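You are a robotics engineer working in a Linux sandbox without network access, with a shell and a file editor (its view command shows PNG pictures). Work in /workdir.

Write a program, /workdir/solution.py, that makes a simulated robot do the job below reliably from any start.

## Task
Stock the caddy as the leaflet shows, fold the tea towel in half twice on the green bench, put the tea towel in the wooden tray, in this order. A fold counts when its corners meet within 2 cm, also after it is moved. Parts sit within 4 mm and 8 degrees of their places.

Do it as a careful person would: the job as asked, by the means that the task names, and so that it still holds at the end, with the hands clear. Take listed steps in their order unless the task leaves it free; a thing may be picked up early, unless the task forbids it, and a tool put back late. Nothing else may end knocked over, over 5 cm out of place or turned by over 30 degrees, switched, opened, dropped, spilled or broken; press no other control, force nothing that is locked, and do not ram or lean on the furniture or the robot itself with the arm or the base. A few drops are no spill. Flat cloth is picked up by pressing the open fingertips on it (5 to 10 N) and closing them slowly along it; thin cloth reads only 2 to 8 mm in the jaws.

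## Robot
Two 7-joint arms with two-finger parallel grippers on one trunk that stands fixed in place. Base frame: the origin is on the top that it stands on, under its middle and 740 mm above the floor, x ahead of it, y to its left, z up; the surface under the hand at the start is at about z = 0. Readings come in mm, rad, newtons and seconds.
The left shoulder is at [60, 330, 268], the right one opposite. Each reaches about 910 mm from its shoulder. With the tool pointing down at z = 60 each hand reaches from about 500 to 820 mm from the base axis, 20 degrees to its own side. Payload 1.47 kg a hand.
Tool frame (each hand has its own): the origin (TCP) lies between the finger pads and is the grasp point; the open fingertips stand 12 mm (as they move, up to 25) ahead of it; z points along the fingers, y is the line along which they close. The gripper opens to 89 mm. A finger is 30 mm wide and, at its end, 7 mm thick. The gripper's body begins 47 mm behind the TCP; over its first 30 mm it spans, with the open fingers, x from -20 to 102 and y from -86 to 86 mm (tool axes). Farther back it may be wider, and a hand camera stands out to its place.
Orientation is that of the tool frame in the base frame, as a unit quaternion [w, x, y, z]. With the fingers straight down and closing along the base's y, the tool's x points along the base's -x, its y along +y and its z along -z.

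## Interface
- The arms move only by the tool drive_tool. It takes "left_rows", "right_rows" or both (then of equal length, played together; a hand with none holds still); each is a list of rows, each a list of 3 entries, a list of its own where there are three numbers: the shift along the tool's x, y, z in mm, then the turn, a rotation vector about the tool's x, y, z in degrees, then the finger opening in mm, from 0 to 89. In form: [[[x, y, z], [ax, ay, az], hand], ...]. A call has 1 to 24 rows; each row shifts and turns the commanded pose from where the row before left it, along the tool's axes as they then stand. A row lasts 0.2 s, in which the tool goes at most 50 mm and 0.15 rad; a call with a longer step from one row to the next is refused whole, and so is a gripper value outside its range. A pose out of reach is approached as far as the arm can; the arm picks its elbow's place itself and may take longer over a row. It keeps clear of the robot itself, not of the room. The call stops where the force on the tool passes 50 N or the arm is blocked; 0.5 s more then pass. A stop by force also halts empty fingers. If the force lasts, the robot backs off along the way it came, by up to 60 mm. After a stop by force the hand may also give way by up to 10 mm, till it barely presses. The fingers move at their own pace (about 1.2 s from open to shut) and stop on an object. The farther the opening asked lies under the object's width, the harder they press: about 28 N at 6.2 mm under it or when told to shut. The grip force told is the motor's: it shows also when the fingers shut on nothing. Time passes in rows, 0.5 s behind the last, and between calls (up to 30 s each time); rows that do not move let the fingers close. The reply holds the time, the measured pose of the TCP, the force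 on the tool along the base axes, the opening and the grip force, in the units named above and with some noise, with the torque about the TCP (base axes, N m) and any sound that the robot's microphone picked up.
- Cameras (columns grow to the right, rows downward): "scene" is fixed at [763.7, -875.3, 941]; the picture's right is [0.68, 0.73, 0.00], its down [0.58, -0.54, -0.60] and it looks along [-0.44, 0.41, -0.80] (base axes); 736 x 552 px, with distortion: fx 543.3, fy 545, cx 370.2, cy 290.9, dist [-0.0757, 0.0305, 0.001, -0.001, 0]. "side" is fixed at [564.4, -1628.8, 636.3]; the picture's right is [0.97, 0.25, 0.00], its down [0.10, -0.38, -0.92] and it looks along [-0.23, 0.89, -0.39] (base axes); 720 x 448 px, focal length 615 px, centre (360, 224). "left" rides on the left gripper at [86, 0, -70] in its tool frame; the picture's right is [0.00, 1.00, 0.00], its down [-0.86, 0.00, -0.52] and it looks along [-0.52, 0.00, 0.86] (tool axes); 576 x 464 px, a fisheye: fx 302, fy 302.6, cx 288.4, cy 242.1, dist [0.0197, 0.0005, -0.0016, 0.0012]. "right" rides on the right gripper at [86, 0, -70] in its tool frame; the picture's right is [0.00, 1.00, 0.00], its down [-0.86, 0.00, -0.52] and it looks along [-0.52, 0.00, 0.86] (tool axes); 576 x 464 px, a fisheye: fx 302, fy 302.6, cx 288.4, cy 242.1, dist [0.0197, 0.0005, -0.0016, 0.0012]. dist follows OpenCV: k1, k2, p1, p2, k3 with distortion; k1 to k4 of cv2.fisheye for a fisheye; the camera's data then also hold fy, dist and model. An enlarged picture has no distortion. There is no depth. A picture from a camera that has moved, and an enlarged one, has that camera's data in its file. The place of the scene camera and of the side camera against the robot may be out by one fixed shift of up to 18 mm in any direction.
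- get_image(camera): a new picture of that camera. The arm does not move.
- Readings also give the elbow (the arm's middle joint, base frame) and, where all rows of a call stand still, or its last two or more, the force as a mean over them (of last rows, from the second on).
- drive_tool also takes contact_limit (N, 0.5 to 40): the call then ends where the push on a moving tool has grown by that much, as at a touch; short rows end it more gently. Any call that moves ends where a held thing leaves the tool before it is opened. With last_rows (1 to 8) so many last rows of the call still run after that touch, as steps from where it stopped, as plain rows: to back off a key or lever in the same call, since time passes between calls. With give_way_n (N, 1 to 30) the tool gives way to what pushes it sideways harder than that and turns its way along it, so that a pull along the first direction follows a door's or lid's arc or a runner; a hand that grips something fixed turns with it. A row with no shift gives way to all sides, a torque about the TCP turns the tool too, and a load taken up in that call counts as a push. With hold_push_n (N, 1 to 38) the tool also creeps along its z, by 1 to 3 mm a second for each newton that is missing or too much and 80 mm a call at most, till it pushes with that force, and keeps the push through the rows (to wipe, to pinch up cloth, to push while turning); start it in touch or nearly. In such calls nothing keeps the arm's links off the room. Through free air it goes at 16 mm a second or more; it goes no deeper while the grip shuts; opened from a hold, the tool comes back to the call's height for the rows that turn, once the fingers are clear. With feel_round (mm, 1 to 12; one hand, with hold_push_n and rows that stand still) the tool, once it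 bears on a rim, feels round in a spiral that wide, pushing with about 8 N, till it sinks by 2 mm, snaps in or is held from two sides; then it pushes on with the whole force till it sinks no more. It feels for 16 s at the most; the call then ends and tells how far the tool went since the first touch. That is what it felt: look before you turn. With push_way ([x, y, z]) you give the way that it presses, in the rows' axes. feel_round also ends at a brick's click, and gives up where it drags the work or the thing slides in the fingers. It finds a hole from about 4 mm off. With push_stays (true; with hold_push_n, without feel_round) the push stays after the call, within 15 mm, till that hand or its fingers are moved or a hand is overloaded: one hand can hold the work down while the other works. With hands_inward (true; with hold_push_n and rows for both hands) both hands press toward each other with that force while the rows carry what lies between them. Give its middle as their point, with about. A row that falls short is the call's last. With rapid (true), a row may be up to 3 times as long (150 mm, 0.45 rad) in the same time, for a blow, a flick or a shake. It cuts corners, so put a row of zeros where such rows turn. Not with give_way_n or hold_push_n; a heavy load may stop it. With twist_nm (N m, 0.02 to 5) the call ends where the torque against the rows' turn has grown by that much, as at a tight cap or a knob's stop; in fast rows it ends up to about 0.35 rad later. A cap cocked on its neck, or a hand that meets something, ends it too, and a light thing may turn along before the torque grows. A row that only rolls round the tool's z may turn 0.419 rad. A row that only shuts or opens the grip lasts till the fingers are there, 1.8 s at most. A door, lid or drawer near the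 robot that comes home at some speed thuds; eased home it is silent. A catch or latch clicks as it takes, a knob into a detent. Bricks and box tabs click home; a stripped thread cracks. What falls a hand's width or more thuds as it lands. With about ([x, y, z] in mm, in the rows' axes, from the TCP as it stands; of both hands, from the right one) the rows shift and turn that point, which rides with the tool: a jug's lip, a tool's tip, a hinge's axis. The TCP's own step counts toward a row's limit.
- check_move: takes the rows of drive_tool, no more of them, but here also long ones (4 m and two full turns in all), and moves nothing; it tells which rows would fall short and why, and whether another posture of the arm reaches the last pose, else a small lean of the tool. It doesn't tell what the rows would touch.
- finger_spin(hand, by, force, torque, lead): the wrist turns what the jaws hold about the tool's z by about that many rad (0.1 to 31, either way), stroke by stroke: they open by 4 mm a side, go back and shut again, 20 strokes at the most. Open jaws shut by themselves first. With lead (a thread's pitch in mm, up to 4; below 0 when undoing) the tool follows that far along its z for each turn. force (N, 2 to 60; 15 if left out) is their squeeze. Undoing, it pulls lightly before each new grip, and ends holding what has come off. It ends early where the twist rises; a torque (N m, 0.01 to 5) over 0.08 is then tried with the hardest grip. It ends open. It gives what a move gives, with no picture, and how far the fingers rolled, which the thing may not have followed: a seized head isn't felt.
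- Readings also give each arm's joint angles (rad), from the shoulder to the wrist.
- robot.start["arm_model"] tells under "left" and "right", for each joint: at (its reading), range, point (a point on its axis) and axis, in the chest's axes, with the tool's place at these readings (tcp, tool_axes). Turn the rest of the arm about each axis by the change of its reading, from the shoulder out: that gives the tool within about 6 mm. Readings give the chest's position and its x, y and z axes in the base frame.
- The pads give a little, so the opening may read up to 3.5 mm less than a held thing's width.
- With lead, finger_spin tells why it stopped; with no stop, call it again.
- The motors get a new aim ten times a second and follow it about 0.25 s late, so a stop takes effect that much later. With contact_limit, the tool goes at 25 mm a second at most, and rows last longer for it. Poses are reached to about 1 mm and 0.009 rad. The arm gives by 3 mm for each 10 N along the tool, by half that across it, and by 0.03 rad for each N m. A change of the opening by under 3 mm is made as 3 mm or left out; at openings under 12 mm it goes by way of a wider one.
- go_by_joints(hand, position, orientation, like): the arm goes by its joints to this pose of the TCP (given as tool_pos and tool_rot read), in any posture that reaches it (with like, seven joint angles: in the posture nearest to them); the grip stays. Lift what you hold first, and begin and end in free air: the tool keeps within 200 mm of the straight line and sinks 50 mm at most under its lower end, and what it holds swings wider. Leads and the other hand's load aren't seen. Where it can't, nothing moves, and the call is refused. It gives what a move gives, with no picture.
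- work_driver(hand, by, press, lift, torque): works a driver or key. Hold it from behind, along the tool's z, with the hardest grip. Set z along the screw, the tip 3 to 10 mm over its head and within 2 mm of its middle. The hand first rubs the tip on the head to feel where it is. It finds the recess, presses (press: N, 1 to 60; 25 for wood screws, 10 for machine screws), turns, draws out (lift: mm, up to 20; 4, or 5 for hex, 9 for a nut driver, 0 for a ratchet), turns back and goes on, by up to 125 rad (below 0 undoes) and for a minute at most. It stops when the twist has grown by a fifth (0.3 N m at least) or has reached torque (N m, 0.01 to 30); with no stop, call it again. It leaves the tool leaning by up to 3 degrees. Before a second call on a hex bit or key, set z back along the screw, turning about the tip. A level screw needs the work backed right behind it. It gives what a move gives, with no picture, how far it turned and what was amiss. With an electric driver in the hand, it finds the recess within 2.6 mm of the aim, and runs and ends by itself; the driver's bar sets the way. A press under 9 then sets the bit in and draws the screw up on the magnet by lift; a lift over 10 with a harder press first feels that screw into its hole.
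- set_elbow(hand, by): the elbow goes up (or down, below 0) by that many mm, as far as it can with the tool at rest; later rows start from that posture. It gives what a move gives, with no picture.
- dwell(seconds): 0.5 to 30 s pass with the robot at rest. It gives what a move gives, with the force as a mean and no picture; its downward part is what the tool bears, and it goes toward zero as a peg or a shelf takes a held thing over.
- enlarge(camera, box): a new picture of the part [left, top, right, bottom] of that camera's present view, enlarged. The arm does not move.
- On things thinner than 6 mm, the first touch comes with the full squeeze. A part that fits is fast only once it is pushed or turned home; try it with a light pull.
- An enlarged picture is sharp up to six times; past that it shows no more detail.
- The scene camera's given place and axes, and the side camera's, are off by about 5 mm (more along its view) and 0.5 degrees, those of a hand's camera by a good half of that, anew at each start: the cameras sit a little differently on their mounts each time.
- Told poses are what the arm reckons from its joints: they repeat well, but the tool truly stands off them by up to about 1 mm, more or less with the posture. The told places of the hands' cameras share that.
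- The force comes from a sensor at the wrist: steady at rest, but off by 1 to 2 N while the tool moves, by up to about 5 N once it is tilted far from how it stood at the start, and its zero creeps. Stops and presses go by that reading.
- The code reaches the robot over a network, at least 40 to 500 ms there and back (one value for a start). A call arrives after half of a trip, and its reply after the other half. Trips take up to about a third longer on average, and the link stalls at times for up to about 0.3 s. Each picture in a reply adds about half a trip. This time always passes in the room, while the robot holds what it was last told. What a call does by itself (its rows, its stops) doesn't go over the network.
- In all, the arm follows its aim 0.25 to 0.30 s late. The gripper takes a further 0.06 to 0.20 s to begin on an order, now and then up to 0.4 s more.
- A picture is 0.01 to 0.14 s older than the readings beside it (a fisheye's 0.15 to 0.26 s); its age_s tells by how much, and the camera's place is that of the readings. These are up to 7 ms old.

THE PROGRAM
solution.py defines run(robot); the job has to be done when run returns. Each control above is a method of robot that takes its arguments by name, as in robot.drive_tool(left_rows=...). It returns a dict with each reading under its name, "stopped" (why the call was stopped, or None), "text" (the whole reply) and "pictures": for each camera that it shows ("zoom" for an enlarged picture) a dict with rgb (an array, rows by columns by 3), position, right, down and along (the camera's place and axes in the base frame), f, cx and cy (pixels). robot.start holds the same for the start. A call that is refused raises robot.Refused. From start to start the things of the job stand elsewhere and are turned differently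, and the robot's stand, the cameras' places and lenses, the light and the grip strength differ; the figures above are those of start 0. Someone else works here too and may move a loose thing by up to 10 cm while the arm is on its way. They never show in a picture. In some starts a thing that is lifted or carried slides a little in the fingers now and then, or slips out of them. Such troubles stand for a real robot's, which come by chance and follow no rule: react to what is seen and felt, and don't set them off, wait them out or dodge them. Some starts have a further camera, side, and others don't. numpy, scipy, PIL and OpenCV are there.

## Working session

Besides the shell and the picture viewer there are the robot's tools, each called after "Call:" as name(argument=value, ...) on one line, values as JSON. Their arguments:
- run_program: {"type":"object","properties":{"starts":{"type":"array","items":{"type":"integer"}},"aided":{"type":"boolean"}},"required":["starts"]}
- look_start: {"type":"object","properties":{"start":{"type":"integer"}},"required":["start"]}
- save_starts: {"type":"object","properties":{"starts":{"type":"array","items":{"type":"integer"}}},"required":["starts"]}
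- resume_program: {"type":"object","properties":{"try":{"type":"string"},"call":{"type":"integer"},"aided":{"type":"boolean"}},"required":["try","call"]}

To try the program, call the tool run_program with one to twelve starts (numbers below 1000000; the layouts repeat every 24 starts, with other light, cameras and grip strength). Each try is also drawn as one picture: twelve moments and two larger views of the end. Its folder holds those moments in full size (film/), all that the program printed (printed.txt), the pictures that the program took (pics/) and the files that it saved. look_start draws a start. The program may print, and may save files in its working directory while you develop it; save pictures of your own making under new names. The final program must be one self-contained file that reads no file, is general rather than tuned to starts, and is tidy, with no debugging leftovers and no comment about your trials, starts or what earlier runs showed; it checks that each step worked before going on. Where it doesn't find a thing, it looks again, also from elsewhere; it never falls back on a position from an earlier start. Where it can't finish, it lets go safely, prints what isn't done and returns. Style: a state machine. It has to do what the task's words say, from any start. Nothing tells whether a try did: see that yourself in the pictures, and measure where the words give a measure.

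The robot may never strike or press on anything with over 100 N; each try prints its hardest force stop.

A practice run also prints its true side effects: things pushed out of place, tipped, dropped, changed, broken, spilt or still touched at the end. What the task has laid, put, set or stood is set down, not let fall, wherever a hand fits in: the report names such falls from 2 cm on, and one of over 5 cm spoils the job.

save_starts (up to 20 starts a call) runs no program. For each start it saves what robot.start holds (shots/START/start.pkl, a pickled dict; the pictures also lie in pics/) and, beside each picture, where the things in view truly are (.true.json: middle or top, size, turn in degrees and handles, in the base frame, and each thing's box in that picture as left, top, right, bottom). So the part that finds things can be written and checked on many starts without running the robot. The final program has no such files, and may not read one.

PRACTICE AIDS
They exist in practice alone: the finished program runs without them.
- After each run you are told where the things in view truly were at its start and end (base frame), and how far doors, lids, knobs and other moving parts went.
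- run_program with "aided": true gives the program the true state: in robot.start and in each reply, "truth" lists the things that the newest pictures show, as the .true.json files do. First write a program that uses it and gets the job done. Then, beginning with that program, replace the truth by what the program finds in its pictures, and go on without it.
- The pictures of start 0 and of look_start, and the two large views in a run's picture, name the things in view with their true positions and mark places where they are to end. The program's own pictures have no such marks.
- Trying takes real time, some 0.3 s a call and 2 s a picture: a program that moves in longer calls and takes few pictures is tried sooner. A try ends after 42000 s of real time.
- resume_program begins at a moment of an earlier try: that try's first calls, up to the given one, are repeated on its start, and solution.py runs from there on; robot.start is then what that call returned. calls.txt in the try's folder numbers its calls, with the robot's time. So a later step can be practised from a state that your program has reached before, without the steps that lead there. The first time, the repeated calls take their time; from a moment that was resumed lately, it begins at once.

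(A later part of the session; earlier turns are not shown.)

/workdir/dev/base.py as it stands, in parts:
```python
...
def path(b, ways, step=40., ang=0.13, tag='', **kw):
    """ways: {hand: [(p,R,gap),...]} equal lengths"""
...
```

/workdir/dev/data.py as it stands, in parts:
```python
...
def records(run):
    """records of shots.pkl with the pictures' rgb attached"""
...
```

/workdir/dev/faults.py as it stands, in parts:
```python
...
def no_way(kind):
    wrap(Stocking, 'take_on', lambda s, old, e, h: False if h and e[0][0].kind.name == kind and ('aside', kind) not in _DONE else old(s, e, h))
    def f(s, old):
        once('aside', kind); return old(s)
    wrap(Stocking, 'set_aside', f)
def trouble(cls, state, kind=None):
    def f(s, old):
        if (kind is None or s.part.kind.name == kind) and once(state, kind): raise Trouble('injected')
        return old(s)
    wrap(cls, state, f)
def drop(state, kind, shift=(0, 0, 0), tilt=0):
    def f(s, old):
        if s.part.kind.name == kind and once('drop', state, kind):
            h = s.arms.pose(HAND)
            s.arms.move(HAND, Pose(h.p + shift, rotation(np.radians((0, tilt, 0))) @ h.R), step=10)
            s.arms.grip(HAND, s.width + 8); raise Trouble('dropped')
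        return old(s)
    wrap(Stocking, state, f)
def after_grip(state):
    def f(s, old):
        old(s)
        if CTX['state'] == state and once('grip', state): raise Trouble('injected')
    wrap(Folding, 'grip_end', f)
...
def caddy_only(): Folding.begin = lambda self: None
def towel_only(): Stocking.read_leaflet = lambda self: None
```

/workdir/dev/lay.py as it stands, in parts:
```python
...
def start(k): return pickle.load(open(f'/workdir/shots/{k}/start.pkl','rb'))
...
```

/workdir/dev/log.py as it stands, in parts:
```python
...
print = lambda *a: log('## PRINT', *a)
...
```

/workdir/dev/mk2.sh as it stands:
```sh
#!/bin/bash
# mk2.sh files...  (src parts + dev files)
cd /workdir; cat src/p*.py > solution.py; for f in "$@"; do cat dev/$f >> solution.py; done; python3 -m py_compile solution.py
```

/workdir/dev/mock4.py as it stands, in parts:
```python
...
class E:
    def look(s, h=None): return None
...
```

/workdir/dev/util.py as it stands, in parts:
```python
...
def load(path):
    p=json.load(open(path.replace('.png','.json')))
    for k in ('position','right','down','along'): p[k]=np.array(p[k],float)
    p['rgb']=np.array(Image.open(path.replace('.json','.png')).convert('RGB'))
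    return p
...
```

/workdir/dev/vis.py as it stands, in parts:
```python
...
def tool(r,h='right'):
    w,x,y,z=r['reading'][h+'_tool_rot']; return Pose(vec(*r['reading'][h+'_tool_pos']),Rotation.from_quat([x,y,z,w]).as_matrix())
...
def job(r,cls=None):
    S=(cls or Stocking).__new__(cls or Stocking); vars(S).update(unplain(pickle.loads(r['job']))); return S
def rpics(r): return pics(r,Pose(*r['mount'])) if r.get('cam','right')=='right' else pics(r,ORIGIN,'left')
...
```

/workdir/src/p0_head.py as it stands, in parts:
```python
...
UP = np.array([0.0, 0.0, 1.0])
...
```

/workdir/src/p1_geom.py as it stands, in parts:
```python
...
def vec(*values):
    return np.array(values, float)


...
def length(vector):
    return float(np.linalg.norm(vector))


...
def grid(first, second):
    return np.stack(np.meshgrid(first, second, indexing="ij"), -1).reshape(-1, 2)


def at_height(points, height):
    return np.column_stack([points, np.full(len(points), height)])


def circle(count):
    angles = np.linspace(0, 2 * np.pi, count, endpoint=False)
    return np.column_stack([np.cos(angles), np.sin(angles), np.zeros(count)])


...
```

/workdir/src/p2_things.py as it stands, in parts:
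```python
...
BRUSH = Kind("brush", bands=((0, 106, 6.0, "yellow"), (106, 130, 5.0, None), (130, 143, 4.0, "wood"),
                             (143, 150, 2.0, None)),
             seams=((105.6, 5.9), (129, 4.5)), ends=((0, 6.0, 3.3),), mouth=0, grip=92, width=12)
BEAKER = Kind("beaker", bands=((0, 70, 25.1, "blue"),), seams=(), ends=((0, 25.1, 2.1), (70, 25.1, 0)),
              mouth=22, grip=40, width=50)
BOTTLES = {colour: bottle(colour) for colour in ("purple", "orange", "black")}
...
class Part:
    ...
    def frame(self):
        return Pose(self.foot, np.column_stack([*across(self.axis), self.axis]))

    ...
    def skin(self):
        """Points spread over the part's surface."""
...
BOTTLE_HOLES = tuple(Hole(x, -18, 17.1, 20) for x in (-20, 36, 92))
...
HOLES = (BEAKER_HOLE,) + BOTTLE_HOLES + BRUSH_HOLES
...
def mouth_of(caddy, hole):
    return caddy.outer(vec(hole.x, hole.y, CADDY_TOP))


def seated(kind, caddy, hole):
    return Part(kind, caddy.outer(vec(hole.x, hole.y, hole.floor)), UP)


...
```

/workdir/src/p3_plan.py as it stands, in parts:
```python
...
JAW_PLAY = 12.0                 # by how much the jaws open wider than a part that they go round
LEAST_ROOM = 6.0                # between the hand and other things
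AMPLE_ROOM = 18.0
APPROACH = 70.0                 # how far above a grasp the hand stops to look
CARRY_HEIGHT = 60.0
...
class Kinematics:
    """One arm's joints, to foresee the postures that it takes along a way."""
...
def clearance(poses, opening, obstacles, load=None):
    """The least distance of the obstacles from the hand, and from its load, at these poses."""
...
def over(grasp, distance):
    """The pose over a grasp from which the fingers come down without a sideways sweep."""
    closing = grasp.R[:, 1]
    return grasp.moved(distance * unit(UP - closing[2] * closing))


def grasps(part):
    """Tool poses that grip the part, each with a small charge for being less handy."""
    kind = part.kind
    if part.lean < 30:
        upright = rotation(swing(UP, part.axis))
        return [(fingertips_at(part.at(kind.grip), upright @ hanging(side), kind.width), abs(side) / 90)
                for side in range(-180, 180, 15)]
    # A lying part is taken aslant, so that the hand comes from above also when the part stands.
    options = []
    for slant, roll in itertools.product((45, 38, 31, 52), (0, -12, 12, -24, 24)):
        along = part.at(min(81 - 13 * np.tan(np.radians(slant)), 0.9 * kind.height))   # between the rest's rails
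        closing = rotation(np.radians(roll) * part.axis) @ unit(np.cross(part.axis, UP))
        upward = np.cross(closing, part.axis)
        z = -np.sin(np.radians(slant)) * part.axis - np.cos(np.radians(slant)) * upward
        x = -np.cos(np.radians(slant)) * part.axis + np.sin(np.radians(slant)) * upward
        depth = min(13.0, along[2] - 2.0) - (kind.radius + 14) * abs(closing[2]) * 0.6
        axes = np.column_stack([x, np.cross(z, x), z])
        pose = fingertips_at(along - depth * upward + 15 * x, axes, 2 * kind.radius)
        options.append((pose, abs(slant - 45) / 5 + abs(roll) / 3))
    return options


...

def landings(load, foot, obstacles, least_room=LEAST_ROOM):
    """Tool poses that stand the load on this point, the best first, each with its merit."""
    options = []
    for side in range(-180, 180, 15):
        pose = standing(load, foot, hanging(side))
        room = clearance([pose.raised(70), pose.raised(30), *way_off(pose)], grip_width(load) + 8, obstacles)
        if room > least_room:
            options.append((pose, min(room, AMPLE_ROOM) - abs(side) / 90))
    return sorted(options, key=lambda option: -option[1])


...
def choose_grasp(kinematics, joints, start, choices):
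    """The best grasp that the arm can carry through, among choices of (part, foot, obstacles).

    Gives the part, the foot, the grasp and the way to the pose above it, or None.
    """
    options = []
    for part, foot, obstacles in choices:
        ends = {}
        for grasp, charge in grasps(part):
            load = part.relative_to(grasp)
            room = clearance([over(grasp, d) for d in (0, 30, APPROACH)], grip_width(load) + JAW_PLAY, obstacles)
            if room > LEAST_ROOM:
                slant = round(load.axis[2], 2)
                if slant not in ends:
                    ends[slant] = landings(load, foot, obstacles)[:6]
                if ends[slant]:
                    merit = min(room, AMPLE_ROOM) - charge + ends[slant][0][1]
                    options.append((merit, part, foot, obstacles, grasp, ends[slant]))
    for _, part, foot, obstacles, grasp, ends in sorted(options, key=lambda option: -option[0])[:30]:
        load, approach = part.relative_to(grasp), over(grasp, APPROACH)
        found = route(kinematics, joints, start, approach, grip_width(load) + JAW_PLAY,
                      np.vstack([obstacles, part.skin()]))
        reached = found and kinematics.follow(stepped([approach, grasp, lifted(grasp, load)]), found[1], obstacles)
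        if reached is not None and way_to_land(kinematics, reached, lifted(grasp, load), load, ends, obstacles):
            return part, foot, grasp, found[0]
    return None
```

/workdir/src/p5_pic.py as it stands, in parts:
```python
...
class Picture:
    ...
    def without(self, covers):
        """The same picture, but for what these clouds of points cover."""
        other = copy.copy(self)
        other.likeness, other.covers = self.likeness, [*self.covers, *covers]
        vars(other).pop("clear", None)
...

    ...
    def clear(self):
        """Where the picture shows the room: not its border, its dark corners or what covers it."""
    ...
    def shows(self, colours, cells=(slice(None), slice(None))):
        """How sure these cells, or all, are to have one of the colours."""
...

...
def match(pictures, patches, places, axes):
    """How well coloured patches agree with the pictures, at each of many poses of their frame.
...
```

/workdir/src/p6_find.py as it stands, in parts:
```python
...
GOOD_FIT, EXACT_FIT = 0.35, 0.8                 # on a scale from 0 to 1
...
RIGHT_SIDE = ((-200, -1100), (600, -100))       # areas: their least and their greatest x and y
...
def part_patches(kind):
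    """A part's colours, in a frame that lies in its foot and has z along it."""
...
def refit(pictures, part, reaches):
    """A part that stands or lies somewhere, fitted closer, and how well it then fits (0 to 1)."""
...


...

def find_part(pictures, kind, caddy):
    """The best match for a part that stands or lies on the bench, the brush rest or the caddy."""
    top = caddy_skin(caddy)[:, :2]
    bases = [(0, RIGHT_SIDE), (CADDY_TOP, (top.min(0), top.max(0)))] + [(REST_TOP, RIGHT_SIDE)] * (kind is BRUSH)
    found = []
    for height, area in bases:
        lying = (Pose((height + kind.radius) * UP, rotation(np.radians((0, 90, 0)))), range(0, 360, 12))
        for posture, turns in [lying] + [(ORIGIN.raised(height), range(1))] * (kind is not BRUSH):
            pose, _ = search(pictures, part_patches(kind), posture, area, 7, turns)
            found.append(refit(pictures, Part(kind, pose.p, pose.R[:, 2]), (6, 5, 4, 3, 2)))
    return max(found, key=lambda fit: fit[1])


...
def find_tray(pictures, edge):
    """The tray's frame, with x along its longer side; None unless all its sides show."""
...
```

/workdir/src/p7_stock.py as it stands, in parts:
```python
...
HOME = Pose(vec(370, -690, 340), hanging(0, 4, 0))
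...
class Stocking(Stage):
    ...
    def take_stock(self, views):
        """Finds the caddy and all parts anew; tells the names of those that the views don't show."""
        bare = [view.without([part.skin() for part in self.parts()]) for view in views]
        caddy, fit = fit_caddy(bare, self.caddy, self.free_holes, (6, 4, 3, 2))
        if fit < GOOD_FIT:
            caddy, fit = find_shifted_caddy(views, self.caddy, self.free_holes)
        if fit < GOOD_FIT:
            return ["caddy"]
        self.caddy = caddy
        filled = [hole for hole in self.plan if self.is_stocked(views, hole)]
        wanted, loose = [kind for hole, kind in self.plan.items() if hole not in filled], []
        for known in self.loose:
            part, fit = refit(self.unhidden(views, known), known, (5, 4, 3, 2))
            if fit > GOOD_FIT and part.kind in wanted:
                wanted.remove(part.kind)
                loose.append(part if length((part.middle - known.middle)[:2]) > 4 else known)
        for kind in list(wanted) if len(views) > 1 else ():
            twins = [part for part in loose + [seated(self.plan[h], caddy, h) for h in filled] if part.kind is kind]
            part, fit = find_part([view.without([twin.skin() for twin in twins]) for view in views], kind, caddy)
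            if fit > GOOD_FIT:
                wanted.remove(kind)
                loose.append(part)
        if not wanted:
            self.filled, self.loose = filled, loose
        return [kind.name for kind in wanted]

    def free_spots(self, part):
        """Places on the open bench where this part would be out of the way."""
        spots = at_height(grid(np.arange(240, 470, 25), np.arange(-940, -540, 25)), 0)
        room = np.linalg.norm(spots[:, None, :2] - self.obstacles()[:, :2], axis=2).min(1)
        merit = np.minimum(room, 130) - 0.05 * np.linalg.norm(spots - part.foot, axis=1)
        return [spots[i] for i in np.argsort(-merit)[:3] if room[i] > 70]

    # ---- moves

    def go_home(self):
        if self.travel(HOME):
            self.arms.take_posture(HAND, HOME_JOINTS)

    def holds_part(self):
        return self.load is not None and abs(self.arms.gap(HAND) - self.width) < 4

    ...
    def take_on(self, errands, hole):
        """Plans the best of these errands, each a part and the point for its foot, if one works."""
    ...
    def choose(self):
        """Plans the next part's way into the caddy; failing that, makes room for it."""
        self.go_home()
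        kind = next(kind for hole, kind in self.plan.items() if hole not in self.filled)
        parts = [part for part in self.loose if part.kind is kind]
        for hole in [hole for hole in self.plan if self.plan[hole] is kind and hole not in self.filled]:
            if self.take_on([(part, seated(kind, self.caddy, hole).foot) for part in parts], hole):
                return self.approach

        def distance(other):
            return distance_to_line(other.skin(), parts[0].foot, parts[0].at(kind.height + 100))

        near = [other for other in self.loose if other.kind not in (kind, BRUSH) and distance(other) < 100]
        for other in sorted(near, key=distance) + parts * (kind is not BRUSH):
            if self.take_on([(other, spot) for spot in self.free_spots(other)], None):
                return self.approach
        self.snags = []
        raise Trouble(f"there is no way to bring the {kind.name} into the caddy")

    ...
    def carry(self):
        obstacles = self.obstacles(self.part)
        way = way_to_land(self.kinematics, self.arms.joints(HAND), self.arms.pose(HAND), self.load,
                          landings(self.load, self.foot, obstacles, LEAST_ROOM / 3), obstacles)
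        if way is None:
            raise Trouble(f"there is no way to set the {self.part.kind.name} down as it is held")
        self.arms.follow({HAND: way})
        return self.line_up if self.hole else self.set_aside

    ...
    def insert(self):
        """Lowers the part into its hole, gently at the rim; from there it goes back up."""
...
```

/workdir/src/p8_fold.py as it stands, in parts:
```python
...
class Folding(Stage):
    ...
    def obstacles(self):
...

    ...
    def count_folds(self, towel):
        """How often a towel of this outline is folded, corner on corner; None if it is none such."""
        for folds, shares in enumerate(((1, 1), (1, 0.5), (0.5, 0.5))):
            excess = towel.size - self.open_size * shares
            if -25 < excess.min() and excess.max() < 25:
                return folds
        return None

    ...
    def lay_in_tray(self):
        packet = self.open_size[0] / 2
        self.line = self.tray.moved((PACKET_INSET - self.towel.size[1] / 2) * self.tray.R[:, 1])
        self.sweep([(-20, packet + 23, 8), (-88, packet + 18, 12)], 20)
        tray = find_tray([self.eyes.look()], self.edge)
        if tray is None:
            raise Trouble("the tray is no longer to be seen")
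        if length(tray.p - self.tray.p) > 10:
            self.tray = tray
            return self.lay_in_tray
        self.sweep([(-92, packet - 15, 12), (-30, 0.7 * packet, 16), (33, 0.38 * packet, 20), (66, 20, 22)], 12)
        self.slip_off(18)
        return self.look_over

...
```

View /workdir/tmp/a.png

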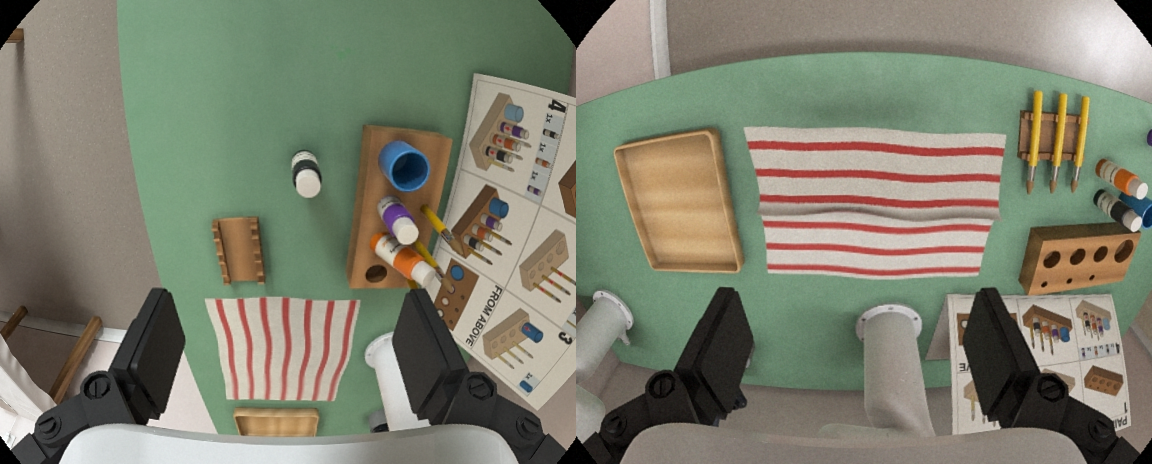

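```bash
cd /workdir; python3 - <<'E'
def sub(p,a,b):
    s=open(p).read(); assert s.count(a)==1,(p,a,s.count(a)); open(p,'w').write(s.replace(a,b))
sub('src/p6_find.py','''def find_part(pictures, kind, caddy):
    """The best match for a part that stands or lies on the bench, the brush rest or the caddy."""
''','''def find_wedged(pictures, kind, caddy):
    """The best match for a part that leans in the mouth of a hole."""
    leans = np.radians(np.vstack([lean * circle(18) for lean in (10, 20, 30)]))
    trials = [Part(kind, mouth_of(caddy, hole) + 5 * UP - 12 * axis, axis)
              for hole in HOLES if 0 < hole.radius - kind.radius < 2
              for axis in Rotation.from_rotvec(leans).apply(UP)]
    scores = match(pictures, part_patches(kind), np.array([trial.foot for trial in trials]),
                   np.array([trial.frame.R for trial in trials]))
    return refit(pictures, trials[scores.argmax()], (6, 5, 4, 3, 2))


def find_part(pictures, kind, caddy):
    """The best match for a part that stands or lies on the bench, the brush rest or the caddy."""
''')
sub('src/p7_stock.py','''            part, fit = find_part([view.without([twin.skin() for twin in twins]) for view in views], kind, caddy)
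''','''            others = [view.without([twin.skin() for twin in twins]) for view in views]
            part, fit = find_part(others, kind, caddy)
            if fit <= GOOD_FIT:
                part, fit = find_wedged(others, kind, caddy)
''')
sub('src/p3_plan.py','if part.lean < 30:','if part.lean < 45:')
s=open('src/p7_stock.py').read()
a=s.index('    def free_spots'); b=s.index('    # ---- moves')
s=s[:a]+'''    def free_spots(self, view):
        """A few places, in easy reach, where the bench is seen to be bare and nothing stands near."""
        spots = at_height(grid(*[np.arange(low, high, 30) for low, high in zip(*RIGHT_SIDE)]), 0)
        bare = match([view], [(("green",), 45 * circle(16), UP)], spots, np.tile(np.eye(3), (len(spots), 1, 1))) > 0.85
        spots = spots[bare & (np.linalg.norm(spots - self.kinematics.points[0], axis=1) < 690)]
        room = np.linalg.norm(spots[:, None, :2] - self.obstacles()[:, :2], axis=2).min(1)
        return [spots[i] for i in np.argsort(-room)[:3] if room[i] > 60]

'''+s[b:]
open('src/p7_stock.py','w').write(s)
sub('src/p7_stock.py','''        for other in sorted(near, key=distance) + parts * (kind is not BRUSH):
            if self.take_on([(other, spot) for spot in self.free_spots(other)], None):''','''        spots = self.free_spots(self.eyes.look())
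        for other in sorted(near, key=distance) + parts * (kind is not BRUSH):
            if self.take_on([(other, spot) for spot in spots], None):''')
sub('src/p8_fold.py','''            if -25 < excess.min() and excess.max() < 25:''','''            if excess.max() < 25 and excess.min() > (-25 if folds else -60):    # an open one may have a ridge''')
sub('src/p8_fold.py','''        tray = find_tray([self.eyes.look()], self.edge)
''','''        tray = find_tray([self.eyes.look()], self.edge) or find_tray([self.eyes.look("left")], self.edge)
''')
E
cat > tmp/k2.py <<'E'
import sys; sys.path.insert(0,'/workdir/dev')
from vis import *
st=pickle.load(open(sorted(glob.glob('/workdir/shots/*/start.pkl'))[0],'rb')); K=Kinematics(st,'right')
R=records('/workdir/runs/029_start104'); rs=[r for r in R if r['tag']=='survey'][-7:]; J=job(rs[0]); J.kinematics=K
for n in (2,3,4):
    V=[rpics(r)[0] for r in rs[:n]]; p,f=find_wedged(V,BOTTLES['orange'],J.caddy); print(p.middle,p.lean,f)
q=vec(*rs[0]['reading']['right_joint angles']); print(tool(rs[0]).p)
H=[r for r in R if r['tag']=='survey' and length(tool(r).p-HOME.p)<9][-1]; q=vec(*H['reading']['right_joint angles'])
J.loose=[x for x in J.loose if x.kind is not p.kind]
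c=choose_grasp(K,q,tool(H),[(p,seated(p.kind,J.caddy,BOTTLE_HOLES[1]).foot,J.obstacles())]); print(c and (c[2].p,c[2].R))
for k in (100,101,102,105,108,111):
    R=records('/workdir/runs/028_start%d'%k); S=[r for r in R if r['tag']=='survey' and length(tool(r).p-HOME.p)<9]
    for r in (S[1],S[3]):
        J=job(r); J.kinematics=K; sp=J.free_spots(rpics(r)[0]); p=[x for x in J.loose if x.kind is BEAKER][0]; t=time.time()
        c=choose_grasp(K,vec(*r['reading']['right_joint angles']),tool(r),[(p,x,J.obstacles(p)) for x in sp])
        print(k,[x[:2].tolist() for x in sp],c and c[1],round(time.time()-t))
E
timeout 560 python3 tmp/k2.py
```

```text
[ 135.56 -628.81   83.26] 26.935582379765467 0.817058382678445
[ 135.86 -629.12   83.73] 26.98168160060604 0.8590326522692576
[ 135.75 -629.15   83.7 ] 26.886106684144824 0.8485953269425353
[ 289.6 -761.2  330.4]
None
100 [[130, -110], [100, -110], [70, -110]] None 53
100 [[490, -170], [490, -200], [520, -230]] [ 490 -170    0] 0
101 [[490, -170], [520, -200], [490, -200]] [ 490 -170    0] 0
101 [[490, -170], [520, -200], [520, -230]] [ 490 -170    0] 0
102 [[100, -110], [490, -200], [70, -110]] [ 490 -200    0] 3
102 [[490, -200], [520, -230], [490, -230]] [ 490 -200    0] 0
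105 [[490, -200], [520, -230], [490, -230]] [ 490 -200    0] 0
105 [[490, -200], [520, -230], [490, -230]] [ 490 -200    0] 0
108 [[490, -200], [520, -230], [490, -230]] [ 490 -200    0] 0
108 [[490, -200], [520, -230], [490, -230]] [ 490 -200    0] 0
111 [[490, -200], [100, -110], [70, -110]] [ 490 -200    0] 0
111 [[490, -200], [520, -230], [490, -230]] [ 490 -200    0] 0
```

```bash
cd /workdir; python3 - <<'E'
s=open('src/p7_stock.py').read()
a=s.index('    def free_spots'); b=s.index('    # ---- moves')
s=s[:a]+'''    def free_spots(self, view):
        """A few places, in easy reach, where the bench is seen to be bare and nothing stands near."""
        spots = at_height(grid(*[np.arange(low, high, 30) for low, high in zip(*RIGHT_SIDE)]), 0)
        cells = view.cells(spots[:, None] + 45 * circle(16))
        spots = spots[(view.shows(("green",), cells) * view.clear[cells]).mean(1) > 0.9]
        room = np.linalg.norm(spots[:, None, :2] - self.obstacles()[:, :2], axis=2).min(1)
        stretch = np.abs(np.linalg.norm(spots - self.kinematics.points[0], axis=1) - 560)
        return [spots[i] for i in np.argsort(0.4 * stretch - np.minimum(room, 110))[:3] if room[i] > 50]

'''+s[b:]
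open('src/p7_stock.py','w').write(s)
E
cat > tmp/k3.py <<'E'
import sys; sys.path.insert(0,'/workdir/dev')
from vis import *
st=pickle.load(open(sorted(glob.glob('/workdir/shots/*/start.pkl'))[0],'rb')); K=Kinematics(st,'right')
R=records('/workdir/runs/029_start104'); rs=[r for r in R if r['tag']=='survey'][-7:]; J=job(rs[0]); J.kinematics=K
V=[rpics(r)[0] for r in rs[:3]]; p,f=find_wedged(V,BOTTLES['orange'],J.caddy)
H=[r for r in R if r['tag']=='survey' and length(tool(r).p-HOME.p)<9][-1]; q=vec(*H['reading']['right_joint angles'])
J.loose=[x for x in J.loose if x.kind is not p.kind]; O=J.obstacles()
print([int(clearance([over(g,d) for d in (0,30,70)],37,O)) for g,c in grasps(p)])
print([int(clearance([g],37,O)) for g,c in grasps(p)])
for k in (100,101,102,105,108,111):
    R=records('/workdir/runs/028_start%d'%k); S=[r for r in R if r['tag']=='survey' and length(tool(r).p-HOME.p)<9]
    for r in (S[1],S[3]):
        J=job(r); J.kinematics=K; sp=J.free_spots(rpics(r)[0]); p=[x for x in J.loose if x.kind is BEAKER][0]; t=time.time()
        c=choose_grasp(K,vec(*r['reading']['right_joint angles']),tool(r),[(p,x,J.obstacles(p)) for x in sp])
        print(k,[x[:2].tolist() for x in sp],c and c[1],round(time.time()-t))
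E
timeout 560 python3 tmp/k3.py
```

```text
[5, 3, 3, 0, 0, 0, 0, 0, 0, 0, 2, 3, 5, 3, 3, 0, 0, 0, 0, 0, 0, 0, 2, 3]
[5, 3, 3, 0, 0, 0, 0, 0, 0, 0, 2, 3, 5, 3, 3, 0, 0, 0, 0, 0, 0, 0, 2, 3]
100 [[160, -920], [160, -890], [130, -920]] [ 160 -920    0] 0
100 [[160, -920], [160, -890], [130, -920]] [ 160 -920    0] 0
101 [[340, -830], [340, -860], [370, -830]] [ 340 -830    0] 0
101 [[340, -830], [340, -860], [370, -830]] [ 340 -830    0] 0
102 [[160, -890], [130, -860], [190, -890]] [ 160 -890    0] 0
102 [[160, -890], [130, -860], [190, -890]] [ 160 -890    0] 0
105 [[160, -920], [190, -920], [130, -920]] [ 160 -920    0] 0
105 [[160, -920], [190, -920], [130, -920]] [ 160 -920    0] 0
108 [[190, -860], [160, -860], [160, -890]] [ 190 -860    0] 0
108 [[190, -860], [160, -860], [160, -890]] [ 190 -860    0] 0
111 [[190, -920], [220, -920], [160, -920]] [ 190 -920    0] 0
111 [[190, -920], [220, -920], [160, -920]] [ 190 -920    0] 0
```

```bash
cd /workdir; python3 - <<'E'
def sub(p,a,b):
    s=open(p).read(); assert s.count(a)==1,(p,a,s.count(a)); open(p,'w').write(s.replace(a,b))
sub('src/p3_plan.py','''            if room > LEAST_ROOM:
                slant''','''            if room > TIGHT_ROOM:
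                slant''')
sub('src/p3_plan.py','''                    merit = min(room, AMPLE_ROOM) - charge + ends[slant][0][1]
''','''                    merit = min(room, AMPLE_ROOM) - charge + ends[slant][0][1] - 30 * (room < FAIR_ROOM)
''')
sub('src/p3_plan.py','''LEAST_ROOM = 6.0                # between the hand and other things
AMPLE_ROOM = 18.0
''','''TIGHT_ROOM, FAIR_ROOM, AMPLE_ROOM = 2.0, 6.0, 18.0      # between the hand and other things
''')
sub('src/p3_plan.py','least_room=LEAST_ROOM','least_room=FAIR_ROOM')
sub('src/p7_stock.py','LEAST_ROOM / 3','TIGHT_ROOM')
E
grep -n LEAST_ROOM src/* dev/*.py; cat >> tmp/k3.py <<'E'
E
sed -i 's/^for k in (100.*/c=choose_grasp(K,q,tool(H),[(p,seated(p.kind,J.caddy,BOTTLE_HOLES[1]).foot,J.obstacles())]); print(c and (c[2].p,c[2].R)); sys.exit()\nfor k in ():/' tmp/k3.py; timeout 500 python3 tmp/k3.py
```

```text
[5, 3, 3, 0, 0, 0, 0, 0, 0, 0, 2, 3, 5, 3, 3, 0, 0, 0, 0, 0, 0, 0, 2, 3]
[5, 3, 3, 0, 0, 0, 0, 0, 0, 0, 2, 3, 5, 3, 3, 0, 0, 0, 0, 0, 0, 0, 2, 3]
(array([ 109.17, -628.98,  136.16]), array([[ 0.89, -0.  ,  0.45],
       [ 0.  , -1.  , -0.  ],
       [ 0.45,  0.  , -0.89]]))
```

```bash
cd /workdir; cat > dev/f1.py <<'E'
FAULTS = {
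 100: "caddy_only(); no_way('beaker')",
 101: "caddy_only(); no_way('purple bottle')",
 103: "caddy_only(); drop('line_up','purple bottle',(-12,0,20),0)",
 104: "caddy_only(); drop('line_up','orange bottle',(14,0,10),0)",
 106: "caddy_only(); drop('line_up','black bottle',(0,12,16),0)",
 107: "caddy_only(); drop('line_up','purple bottle',(15,25,16),0)",
 105: "towel_only(); trouble(Folding,'drape')",
 109: "towel_only(); trouble(Folding,'drape')",
 110: "towel_only(); after_grip('take_strip')",
 111: "towel_only(); after_grip('lift_out')",
}
E
dev/mk2.sh log.py faults.py f1.py
```

```text
(no output)
```

Call:
run_program(starts=[100,101,103,104,105,106,107,109,110,111], aided=true)

```text
start 100: the program ran to its end; ended at 298 s after 172 calls; force stops 0; side effects: none; picture: runs/030_start100/film.png
truly, at the start (base frame, mm): paint caddy middle [155.0, -664.0, 23.0], turned 78.0 degrees; rinsing beaker middle [307.0, -774.0, 35.0], turned 100.0 degrees; purple paint bottle middle [331.0, -856.0, 50.0], turned -142.0 degrees; orange paint bottle middle [398.0, -725.0, 50.0], turned -159.0 degrees; black paint bottle middle [317.0, -693.0, 50.0], turned 168.0 degrees; stubby brush middle [431.0, -611.0, 22.0], turned 112.0 degrees; stubby brush middle [416.0, -572.0, 22.0], turned 112.0 degrees; stubby brush middle [401.0, -533.0, 22.0], turned 112.0 degrees; tea towel middle [300.0, -306.0, 1.0], its own corners [[449.0, -121.0, 1.0], [166.0, -119.0, 1.0], [157.0, -482.0, 1.0], [441.0, -484.0, 1.0]], 100% lying open; green bench top [170.0, -280.0, 0.0], turned 90.0 degrees; towel tray top [320.0, 10.0, 5.0], turned 90.0 degrees; leaflet middle [-37.0, -630.0, 133.0], turned 90.0 degrees; wooden tray middle [320.0, 10.0, 15.0],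 turned 90.0 degrees
truly, at the end (base frame, mm): paint caddy middle [155.0, -664.0, 23.0], turned 78.0 degrees; rinsing beaker middle [156.0, -751.0, 55.0], turned 115.0 degrees; purple paint bottle middle [169.0, -687.0, 70.0], turned -142.0 degrees; orange paint bottle middle [181.0, -633.0, 70.0], turned -173.0 degrees; black paint bottle middle [192.0, -578.0, 70.0], turned 154.0 degrees; stubby brush middle [118.0, -677.0, 83.0], turned -9.0 degrees; stubby brush middle [141.0, -566.0, 83.0], turned 86.0 degrees; stubby brush middle [129.0, -622.0, 83.0], turned -8.0 degrees; tea towel middle [300.0, -306.0, 1.0], its own corners [[449.0, -121.0, 1.0], [166.0, -119.0, 1.0], [157.0, -482.0, 1.0], [441.0, -484.0, 1.0]], 100% lying open; green bench top [170.0, -280.0, 0.0], turned 90.0 degrees; towel tray top [320.0, 10.0, 5.0], turned 90.0 degrees; brush rest middle [426.0, -570.0, 12.0], turned 111.0 degrees; wooden tray middle [320.0, 10.0, 15.0], turned 90.0 degrees

start 101: the program ran to its end; ended at 327 s after 195 calls; force stops 0; side effects: none; picture: runs/030_start101/film.png
truly, at the start (base frame, mm): paint caddy middle [169.0, -615.0, 23.0], turned 91.0 degrees; rinsing beaker middle [196.0, -850.0, 35.0], turned 82.0 degrees; purple paint bottle middle [465.0, -760.0, 50.0], turned -170.0 degrees; orange paint bottle middle [393.0, -692.0, 50.0], turned 168.0 degrees; black paint bottle middle [335.0, -712.0, 50.0], turned 172.0 degrees; stubby brush middle [430.0, -621.0, 22.0], turned 82.0 degrees; stubby brush middle [436.0, -580.0, 22.0], turned 82.0 degrees; stubby brush middle [442.0, -538.0, 22.0], turned 82.0 degrees; tea towel middle [300.0, -306.0, 1.0], its own corners [[449.0, -121.0, 1.0], [166.0, -119.0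, 1.0], [157.0, -482.0, 1.0], [440.0, -485.0, 1.0]], 100% lying open; green bench top [170.0, -280.0, 0.0], turned 90.0 degrees; towel tray top [320.0, 10.0, 5.0], turned 90.0 degrees; leaflet middle [-44.0, -644.0, 133.0], turned 95.0 degrees; wooden tray middle [320.0, 10.0, 15.0], turned 90.0 degrees
truly, at the end (base frame, mm): paint caddy middle [169.0, -615.0, 23.0], turned 91.0 degrees; rinsing beaker middle [189.0, -699.0, 55.0], turned 81.0 degrees; purple paint bottle middle [187.0, -634.0, 70.0], turned -170.0 degrees; orange paint bottle middle [187.0, -579.0, 70.0], turned -11.0 degrees; black paint bottle middle [185.0, -522.0, 70.0], turned -23.0 degrees; stubby brush middle [135.0, -635.0, 83.0], turned 56.0 degrees; stubby brush middle [134.0, -579.0, 83.0], turned 84.0 degrees; stubby brush middle [134.0, -523.0, 83.0], turned 68.0 degrees; tea towel middle [300.0, -306.0, 1.0], its own corners [[449.0, -121.0, 1.0], [166.0, -119.0, 1.0], [157.0, -482.0, 1.0], [440.0, -485.0, 1.0]], 100% lying open; green bench top [170.0, -280.0, 0.0], turned 90.0 degrees; towel tray top [320.0, 10.0, 5.0], turned 90.0 degrees; brush rest middle [446.0, -578.0, 12.0], turned 82.0 degrees; wooden tray middle [320.0, 10.0, 15.0], turned 90.0 degrees

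start 103: the program ran to its end; ended at 366 s after 192 calls; force stops 0; side effects: none; picture: runs/030_start103/film.png
truly, at the start (base frame, mm): paint caddy middle [219.0, -618.0, 23.0], turned 92.0 degrees; rinsing beaker middle [310.0, -783.0, 35.0], turned 95.0 degrees; purple paint bottle middle [396.0, -845.0, 50.0], turned 180.0 degrees; orange paint bottle middle [417.0, -736.0, 50.0], turned 161.0 degrees; black paint bottle middle [352.0, -685.0, 50.0], turned 157.0 degrees; stubby brush middle [406.0, -604.0, 22.0], turned 65.0 degrees; stubby brush middle [424.0, -566.0, 22.0], turned 65.0 degrees; stubby brush middle [442.0, -528.0, 22.0], turned 65.0 degrees; tea towel middle [300.0, -306.0, 1.0], its own corners [[449.0, -121.0, 1.0], [166.0, -119.0, 1.0], [157.0, -482.0, 1.0], [441.0, -484.0, 1.0]], 100% lying open; green bench top [170.0, -280.0, 0.0], turned 90.0 degrees; towel tray top [320.0, 10.0, 5.0], turned 90.0 degrees; wooden tray middle [320.0, 10.0, 15.0], turned 90.0 degrees; leaflet middle [-28.0, -660.0, 133.0], turned 89.0 degrees
truly, at the end (base frame, mm): paint caddy middle [219.0, -618.0, 23.0], turned 92.0 degrees; rinsing beaker middle [240.0, -703.0, 55.0], turned 96.0 degrees; purple paint bottle middle [237.0, -638.0, 70.0], turned 76.0 degrees; orange paint bottle middle [236.0, -582.0, 70.0], turned 161.0 degrees; black paint bottle middle [234.0, -527.0, 70.0], turned 156.0 degrees; stubby brush middle [186.0, -639.0, 83.0], turned 71.0 degrees; stubby brush middle [182.0, -527.0, 83.0], turned 94.0 degrees; stubby brush middle [184.0, -583.0, 83.0], turned 84.0 degrees; tea towel middle [300.0, -306.0, 1.0], its own corners [[449.0, -121.0, 1.0], [166.0, -119.0, 1.0], [157.0, -482.0, 1.0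], [441.0, -484.0, 1.0]], 100% lying open; green bench top [170.0, -280.0, 0.0], turned 90.0 degrees; towel tray top [320.0, 10.0, 5.0], turned 90.0 degrees; brush rest middle [440.0, -573.0, 12.0], turned 74.0 degrees; wooden tray middle [320.0, 10.0, 15.0], turned 90.0 degrees

start 104: the program ran to its end; ended at 327 s after 179 calls; force stops 0; side effects: none; picture: runs/030_start104/film.png
truly, at the start (base frame, mm): paint caddy middle [135.0, -666.0, 23.0], turned 89.0 degrees; rinsing beaker middle [273.0, -841.0, 35.0], turned 100.0 degrees; purple paint bottle middle [371.0, -847.0, 50.0], turned -162.0 degrees; orange paint bottle middle [477.0, -713.0, 50.0], turned -169.0 degrees; black paint bottle middle [267.0, -733.0, 50.0], turned -160.0 degrees; stubby brush middle [357.0, -630.0, 22.0], turned 94.0 degrees; stubby brush middle [354.0, -589.0, 22.0], turned 94.0 degrees; stubby brush middle [352.0, -547.0, 22.0], turned 94.0 degrees; tea towel middle [300.0, -306.0, 1.0], its own corners [[449.0, -121.0, 1.0], [166.0, -119.0, 1.0], [157.0, -482.0, 1.0], [440.0, -485.0, 1.0]], 100% lying open; green bench top [170.0, -280.0, 0.0], turned 90.0 degrees; towel tray top [320.0, 10.0, 5.0], turned 90.0 degrees; wooden tray middle [320.0, 10.0, 15.0], turned 90.0 degrees; leaflet middle [-57.0, -667.0, 133.0], turned 88.0 degrees
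truly, at the end (base frame, mm): paint caddy middle [135.0, -666.0, 23.0], turned 89.0 degrees; rinsing beaker middle [152.0, -751.0, 55.0], turned 101.0 degrees; purple paint bottle middle [153.0, -686.0, 70.0], turned -162.0 degrees; orange paint bottle middle [154.0, -631.0, 70.0], turned -171.0 degrees; black paint bottle middle [154.0, -574.0, 70.0], turned -115.0 degrees; stubby brush middle [102.0, -629.0, 83.0], turned 101.0 degrees; stubby brush middle [101.0, -685.0, 83.0], turned 111.0 degrees; stubby brush middle [103.0, -574.0, 83.0], turned 67.0 degrees; tea towel middle [300.0, -306.0, 1.0], its own corners [[449.0, -121.0, 1.0], [166.0, -119.0, 1.0], [157.0, -482.0, 1.0], [440.0, -485.0, 1.0]], 100% lying open; green bench top [170.0, -280.0, 0.0], turned 90.0 degrees; towel tray top [320.0, 10.0, 5.0], turned 90.0 degrees; brush rest middle [364.0, -588.0, 12.0], turned 94.0 degrees; wooden tray middle [320.0, 10.0, 15.0], turned 90.0 degrees

start 105: the program ran to its end; ended at 220 s after 101 calls; force stops 0; side effects: none; picture: runs/030_start105/film.png
truly, at the start (base frame, mm): paint caddy middle [178.0, -684.0, 23.0], turned 83.0 degrees; rinsing beaker middle [354.0, -740.0, 35.0], turned 63.0 degrees; purple paint bottle middle [305.0, -844.0, 50.0], turned -164.0 degrees; orange paint bottle middle [434.0, -734.0, 50.0], turned 160.0 degrees; black paint bottle middle [291.0, -612.0, 50.0], turned -154.0 degrees; stubby brush middle [407.0, -618.0, 22.0], turned 68.0 degrees; stubby brush middle [422.0, -579.0, 22.0], turned 68.0 degrees; stubby brush middle [438.0, -540.0, 22.0], turned 68.0 degrees; tea towel middle [300.0, -306.0, 1.0], its own corners [[449.0, -121.0, 1.0], [166.0, -119.0, 1.0], [157.0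, -482.0, 1.0], [441.0, -484.0, 1.0]], 100% lying open; green bench top [170.0, -280.0, 0.0], turned 90.0 degrees; towel tray top [320.0, 10.0, 5.0], turned 90.0 degrees; leaflet middle [-30.0, -638.0, 133.0], turned 84.0 degrees; wooden tray middle [320.0, 10.0, 15.0], turned 90.0 degrees
truly, at the end (base frame, mm): paint caddy middle [178.0, -684.0, 23.0], turned 83.0 degrees; rinsing beaker middle [354.0, -740.0, 35.0], turned 63.0 degrees; purple paint bottle middle [305.0, -844.0, 50.0], turned -164.0 degrees; orange paint bottle middle [434.0, -734.0, 50.0], turned 160.0 degrees; black paint bottle middle [291.0, -612.0, 50.0], turned -154.0 degrees; stubby brush middle [407.0, -618.0, 22.0], turned 68.0 degrees; stubby brush middle [422.0, -579.0, 22.0], turned 68.0 degrees; stubby brush middle [438.0, -540.0, 22.0], turned 68.0 degrees; tea towel middle [321.0, 10.0, 9.0], its own corners [[410.0, -60.0, 10.0], [410.0, -50.0, 10.0], [411.0, -50.0, 7.0], [408.0, -54.0, 6.0]], 27% lying open; green bench top [170.0, -280.0, 0.0], turned 90.0 degrees; towel tray top [320.0, 10.0, 5.0], turned 90.0 degrees; wooden tray middle [320.0, 10.0, 15.0], turned 90.0 degrees

start 106: the program ran to its end; ended at 458 s after 213 calls; force stops 0; side effects: none; picture: runs/030_start106/film.png
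truly, at the start (base frame, mm): paint caddy middle [178.0, -628.0, 23.0], turned 94.0 degrees; rinsing beaker middle [213.0, -796.0, 35.0], turned 102.0 degrees; purple paint bottle middle [417.0, -809.0, 50.0], turned 150.0 degrees; orange paint bottle middle [431.0, -737.0, 50.0], turned 170.0 degrees; black paint bottle middle [348.0, -700.0, 50.0], turned 149.0 degrees; stubby brush middle [424.0, -620.0, 22.0], turned 76.0 degrees; stubby brush middle [434.0, -579.0, 22.0], turned 76.0 degrees; stubby brush middle [444.0, -539.0, 22.0], turned 76.0 degrees; tea towel middle [300.0, -306.0, 1.0], its own corners [[449.0, -121.0, 1.0], [166.0, -119.0, 1.0], [157.0, -482.0, 1.0], [440.0, -485.0, 1.0]], 100% lying open; green bench top [170.0, -280.0, 0.0], turned 90.0 degrees; towel tray top [320.0, 10.0, 5.0], turned 90.0 degrees; leaflet middle [-37.0, -640.0, 133.0], turned 82.0 degrees; wooden tray middle [320.0, 10.0, 15.0], turned 90.0 degrees
truly, at the end (base frame, mm): paint caddy middle [178.0, -627.0, 23.0], turned 94.0 degrees; rinsing beaker middle [203.0, -710.0, 55.0], turned 161.0 degrees; purple paint bottle middle [198.0, -645.0, 70.0], turned 150.0 degrees; orange paint bottle middle [193.0, -593.0, 71.0], turned 170.0 degrees; black paint bottle middle [190.0, -552.0, 84.0], turned 161.0 degrees; stubby brush middle [146.0, -650.0, 83.0], turned 91.0 degrees; stubby brush middle [142.0, -594.0, 83.0], turned 94.0 degrees; stubby brush middle [137.0, -538.0, 83.0], turned 127.0 degrees; tea towel middle [300.0, -306.0, 1.0], its own corners [[449.0, -121.0, 1.0], [166.0, -119.0, 1.0], [157.0, -482.0, 1.0], [440.0, -485.0, 1.0]], 100% lying open; green bench top [170.0, -280.0, 0.0], turned 90.0 degrees; towel tray top [320.0, 10.0, 5.0],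 turned 90.0 degrees; leaflet middle [-37.0, -640.0, 133.0], turned 82.0 degrees; brush rest middle [444.0, -582.0, 12.0], turned 76.0 degrees; wooden tray middle [320.0, 10.0, 15.0], turned 90.0 degrees

start 107: the program ran to its end; ended at 313 s after 179 calls; force stops 0; side effects: none; picture: runs/030_start107/film.png
truly, at the start (base frame, mm): paint caddy middle [218.0, -646.0, 23.0], turned 94.0 degrees; rinsing beaker middle [217.0, -836.0, 35.0], turned 80.0 degrees; purple paint bottle middle [400.0, -755.0, 50.0], turned -169.0 degrees; orange paint bottle middle [473.0, -705.0, 50.0], turned -171.0 degrees; black paint bottle middle [339.0, -705.0, 50.0], turned -173.0 degrees; stubby brush middle [406.0, -637.0, 22.0], turned 102.0 degrees; stubby brush middle [398.0, -596.0, 22.0], turned 102.0 degrees; stubby brush middle [389.0, -555.0, 22.0], turned 102.0 degrees; tea towel middle [300.0, -306.0, 1.0], its own corners [[449.0, -121.0, 1.0], [166.0, -119.0, 1.0], [157.0, -482.0, 1.0], [440.0, -485.0, 1.0]], 100% lying open; green bench top [170.0, -280.0, 0.0], turned 90.0 degrees; towel tray top [320.0, 10.0, 5.0], turned 90.0 degrees; leaflet middle [2.0, -726.0, 133.0], turned 80.0 degrees; wooden tray middle [320.0, 10.0, 15.0], turned 90.0 degrees
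truly, at the end (base frame, mm): paint caddy middle [218.0, -646.0, 23.0], turned 94.0 degrees; rinsing beaker middle [242.0, -730.0, 55.0], turned 79.0 degrees; purple paint bottle middle [237.0, -666.0, 70.0], turned -172.0 degrees; orange paint bottle middle [233.0, -609.0, 70.0], turned -126.0 degrees; black paint bottle middle [229.0, -553.0, 70.0], turned -129.0 degrees; stubby brush middle [185.0, -668.0, 83.0], turned 93.0 degrees; stubby brush middle [181.0, -612.0, 83.0], turned 97.0 degrees; stubby brush middle [178.0, -556.0, 83.0], turned 70.0 degrees; tea towel middle [300.0, -306.0, 1.0], its own corners [[449.0, -121.0, 1.0], [166.0, -119.0, 1.0], [157.0, -482.0, 1.0], [440.0, -485.0, 1.0]], 100% lying open; green bench top [170.0, -280.0, 0.0], turned 90.0 degrees; towel tray top [320.0, 10.0, 5.0], turned 90.0 degrees; brush rest middle [406.0, -589.0, 12.0], turned 102.0 degrees; wooden tray middle [320.0, 10.0, 15.0], turned 90.0 degrees; leaflet middle [2.0, -726.0, 133.0], turned 80.0 degrees

start 109: the program ran to its end; ended at 224 s after 99 calls; force stops 0; side effects: none; picture: runs/030_start109/film.png
truly, at the start (base frame, mm): paint caddy middle [225.0, -684.0, 23.0], turned 94.0 degrees; rinsing beaker middle [335.0, -772.0, 35.0], turned 97.0 degrees; purple paint bottle middle [461.0, -800.0, 50.0], turned 158.0 degrees; orange paint bottle middle [388.0, -683.0, 50.0], turned 170.0 degrees; black paint bottle middle [334.0, -698.0, 50.0], turned -171.0 degrees; stubby brush middle [422.0, -604.0, 22.0], turned 95.0 degrees; stubby brush middle [418.0, -562.0, 22.0], turned 95.0 degrees; stubby brush middle [414.0, -520.0, 22.0], turned 95.0 degrees; tea towel middle [300.0, -306.0, 1.0], its own corners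 [[449.0, -121.0, 1.0], [166.0, -119.0, 1.0], [157.0, -482.0, 1.0], [440.0, -485.0, 1.0]], 100% lying open; green bench top [170.0, -280.0, 0.0], turned 90.0 degrees; towel tray top [320.0, 10.0, 5.0], turned 90.0 degrees; leaflet middle [27.0, -632.0, 133.0], turned 85.0 degrees; wooden tray middle [320.0, 10.0, 15.0], turned 90.0 degrees
truly, at the end (base frame, mm): paint caddy middle [225.0, -684.0, 23.0], turned 94.0 degrees; rinsing beaker middle [335.0, -772.0, 35.0], turned 97.0 degrees; purple paint bottle middle [461.0, -800.0, 50.0], turned 158.0 degrees; orange paint bottle middle [388.0, -683.0, 50.0], turned 170.0 degrees; black paint bottle middle [334.0, -698.0, 50.0], turned -171.0 degrees; stubby brush middle [422.0, -604.0, 22.0], turned 95.0 degrees; stubby brush middle [418.0, -562.0, 22.0], turned 95.0 degrees; stubby brush middle [414.0, -520.0, 22.0], turned 95.0 degrees; tea towel middle [328.0, 8.0, 9.0], its own corners [[415.0, -63.0, 10.0], [416.0, -50.0, 10.0], [415.0, -56.0, 8.0], [413.0, -63.0, 6.0]], 27% lying open; green bench top [170.0, -280.0, 0.0], turned 90.0 degrees; towel tray top [320.0, 10.0, 5.0], turned 90.0 degrees; wooden tray middle [320.0, 10.0, 15.0], turned 90.0 degrees

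start 110: the program ran to its end; ended at 237 s after 95 calls; force stops 0; side effects: none; picture: runs/030_start110/film.png
truly, at the start (base frame, mm): paint caddy middle [169.0, -638.0, 23.0], turned 72.0 degrees; rinsing beaker middle [205.0, -842.0, 35.0], turned 52.0 degrees; purple paint bottle middle [400.0, -802.0, 50.0], turned 161.0 degrees; orange paint bottle middle [447.0, -728.0, 50.0], turned -178.0 degrees; black paint bottle middle [311.0, -707.0, 50.0], turned 155.0 degrees; stubby brush middle [382.0, -618.0, 22.0], turned 68.0 degrees; stubby brush middle [398.0, -579.0, 22.0], turned 68.0 degrees; stubby brush middle [413.0, -540.0, 22.0], turned 68.0 degrees; tea towel middle [300.0, -306.0, 1.0], its own corners [[449.0, -121.0, 1.0], [166.0, -119.0, 1.0], [157.0, -482.0, 1.0], [440.0, -485.0, 1.0]], 100% lying open; green bench top [170.0, -280.0, 0.0], turned 90.0 degrees; towel tray top [320.0, 10.0, 5.0], turned 90.0 degrees; leaflet middle [-52.0, -625.0, 133.0], turned 90.0 degrees; wooden tray middle [320.0, 10.0, 15.0], turned 90.0 degrees
truly, at the end (base frame, mm): paint caddy middle [169.0, -638.0, 23.0], turned 72.0 degrees; rinsing beaker middle [205.0, -842.0, 35.0], turned 52.0 degrees; purple paint bottle middle [400.0, -802.0, 50.0], turned 161.0 degrees; orange paint bottle middle [447.0, -728.0, 50.0], turned -178.0 degrees; black paint bottle middle [311.0, -707.0, 50.0], turned 155.0 degrees; stubby brush middle [382.0, -618.0, 22.0], turned 68.0 degrees; stubby brush middle [398.0, -579.0, 22.0], turned 68.0 degrees; stubby brush middle [413.0, -540.0, 22.0], turned 68.0 degrees; tea towel middle [328.0, 5.0, 9.0], its own corners [[422.0, -59.0, 11.0], [419.0, -52.0, 9.0], [416.0, -59.0, 7.0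], [413.0, -62.0, 6.0]], 27% lying open; green bench top [170.0, -280.0, 0.0], turned 90.0 degrees; towel tray top [320.0, 10.0, 5.0], turned 90.0 degrees; wooden tray middle [320.0, 10.0, 15.0], turned 90.0 degrees

start 111: the program ran to its end; ended at 229 s after 93 calls; force stops 0; side effects: none; picture: runs/030_start111/film.png
truly, at the start (base frame, mm): paint caddy middle [171.0, -685.0, 23.0], turned 103.0 degrees; rinsing beaker middle [465.0, -712.0, 35.0], turned 69.0 degrees; purple paint bottle middle [351.0, -866.0, 50.0], turned 149.0 degrees; orange paint bottle middle [395.0, -726.0, 50.0], turned -175.0 degrees; black paint bottle middle [326.0, -681.0, 50.0], turned 170.0 degrees; stubby brush middle [392.0, -627.0, 22.0], turned 97.0 degrees; stubby brush middle [387.0, -585.0, 22.0], turned 97.0 degrees; stubby brush middle [382.0, -544.0, 22.0], turned 97.0 degrees; tea towel middle [300.0, -306.0, 1.0], its own corners [[449.0, -121.0, 1.0], [166.0, -119.0, 1.0], [157.0, -482.0, 1.0], [440.0, -485.0, 1.0]], 100% lying open; green bench top [170.0, -280.0, 0.0], turned 90.0 degrees; towel tray top [320.0, 10.0, 5.0], turned 90.0 degrees; leaflet middle [-29.0, -668.0, 133.0], turned 89.0 degrees; wooden tray middle [320.0, 10.0, 15.0], turned 90.0 degrees
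truly, at the end (base frame, mm): paint caddy middle [171.0, -685.0, 23.0], turned 103.0 degrees; rinsing beaker middle [465.0, -712.0, 35.0], turned 69.0 degrees; purple paint bottle middle [351.0, -866.0, 50.0], turned 149.0 degrees; orange paint bottle middle [395.0, -726.0, 50.0], turned -175.0 degrees; black paint bottle middle [326.0, -681.0, 50.0], turned 170.0 degrees; stubby brush middle [392.0, -627.0, 22.0], turned 97.0 degrees; stubby brush middle [387.0, -585.0, 22.0], turned 97.0 degrees; stubby brush middle [382.0, -544.0, 22.0], turned 97.0 degrees; tea towel middle [322.0, 8.0, 9.0], its own corners [[411.0, -63.0, 11.0], [408.0, -57.0, 9.0], [409.0, -54.0, 8.0], [405.0, -63.0, 6.0]], 27% lying open; green bench top [170.0, -280.0, 0.0], turned 90.0 degrees; towel tray top [320.0, 10.0, 5.0], turned 90.0 degrees; wooden tray middle [320.0, 10.0, 15.0], turned 90.0 degrees
```

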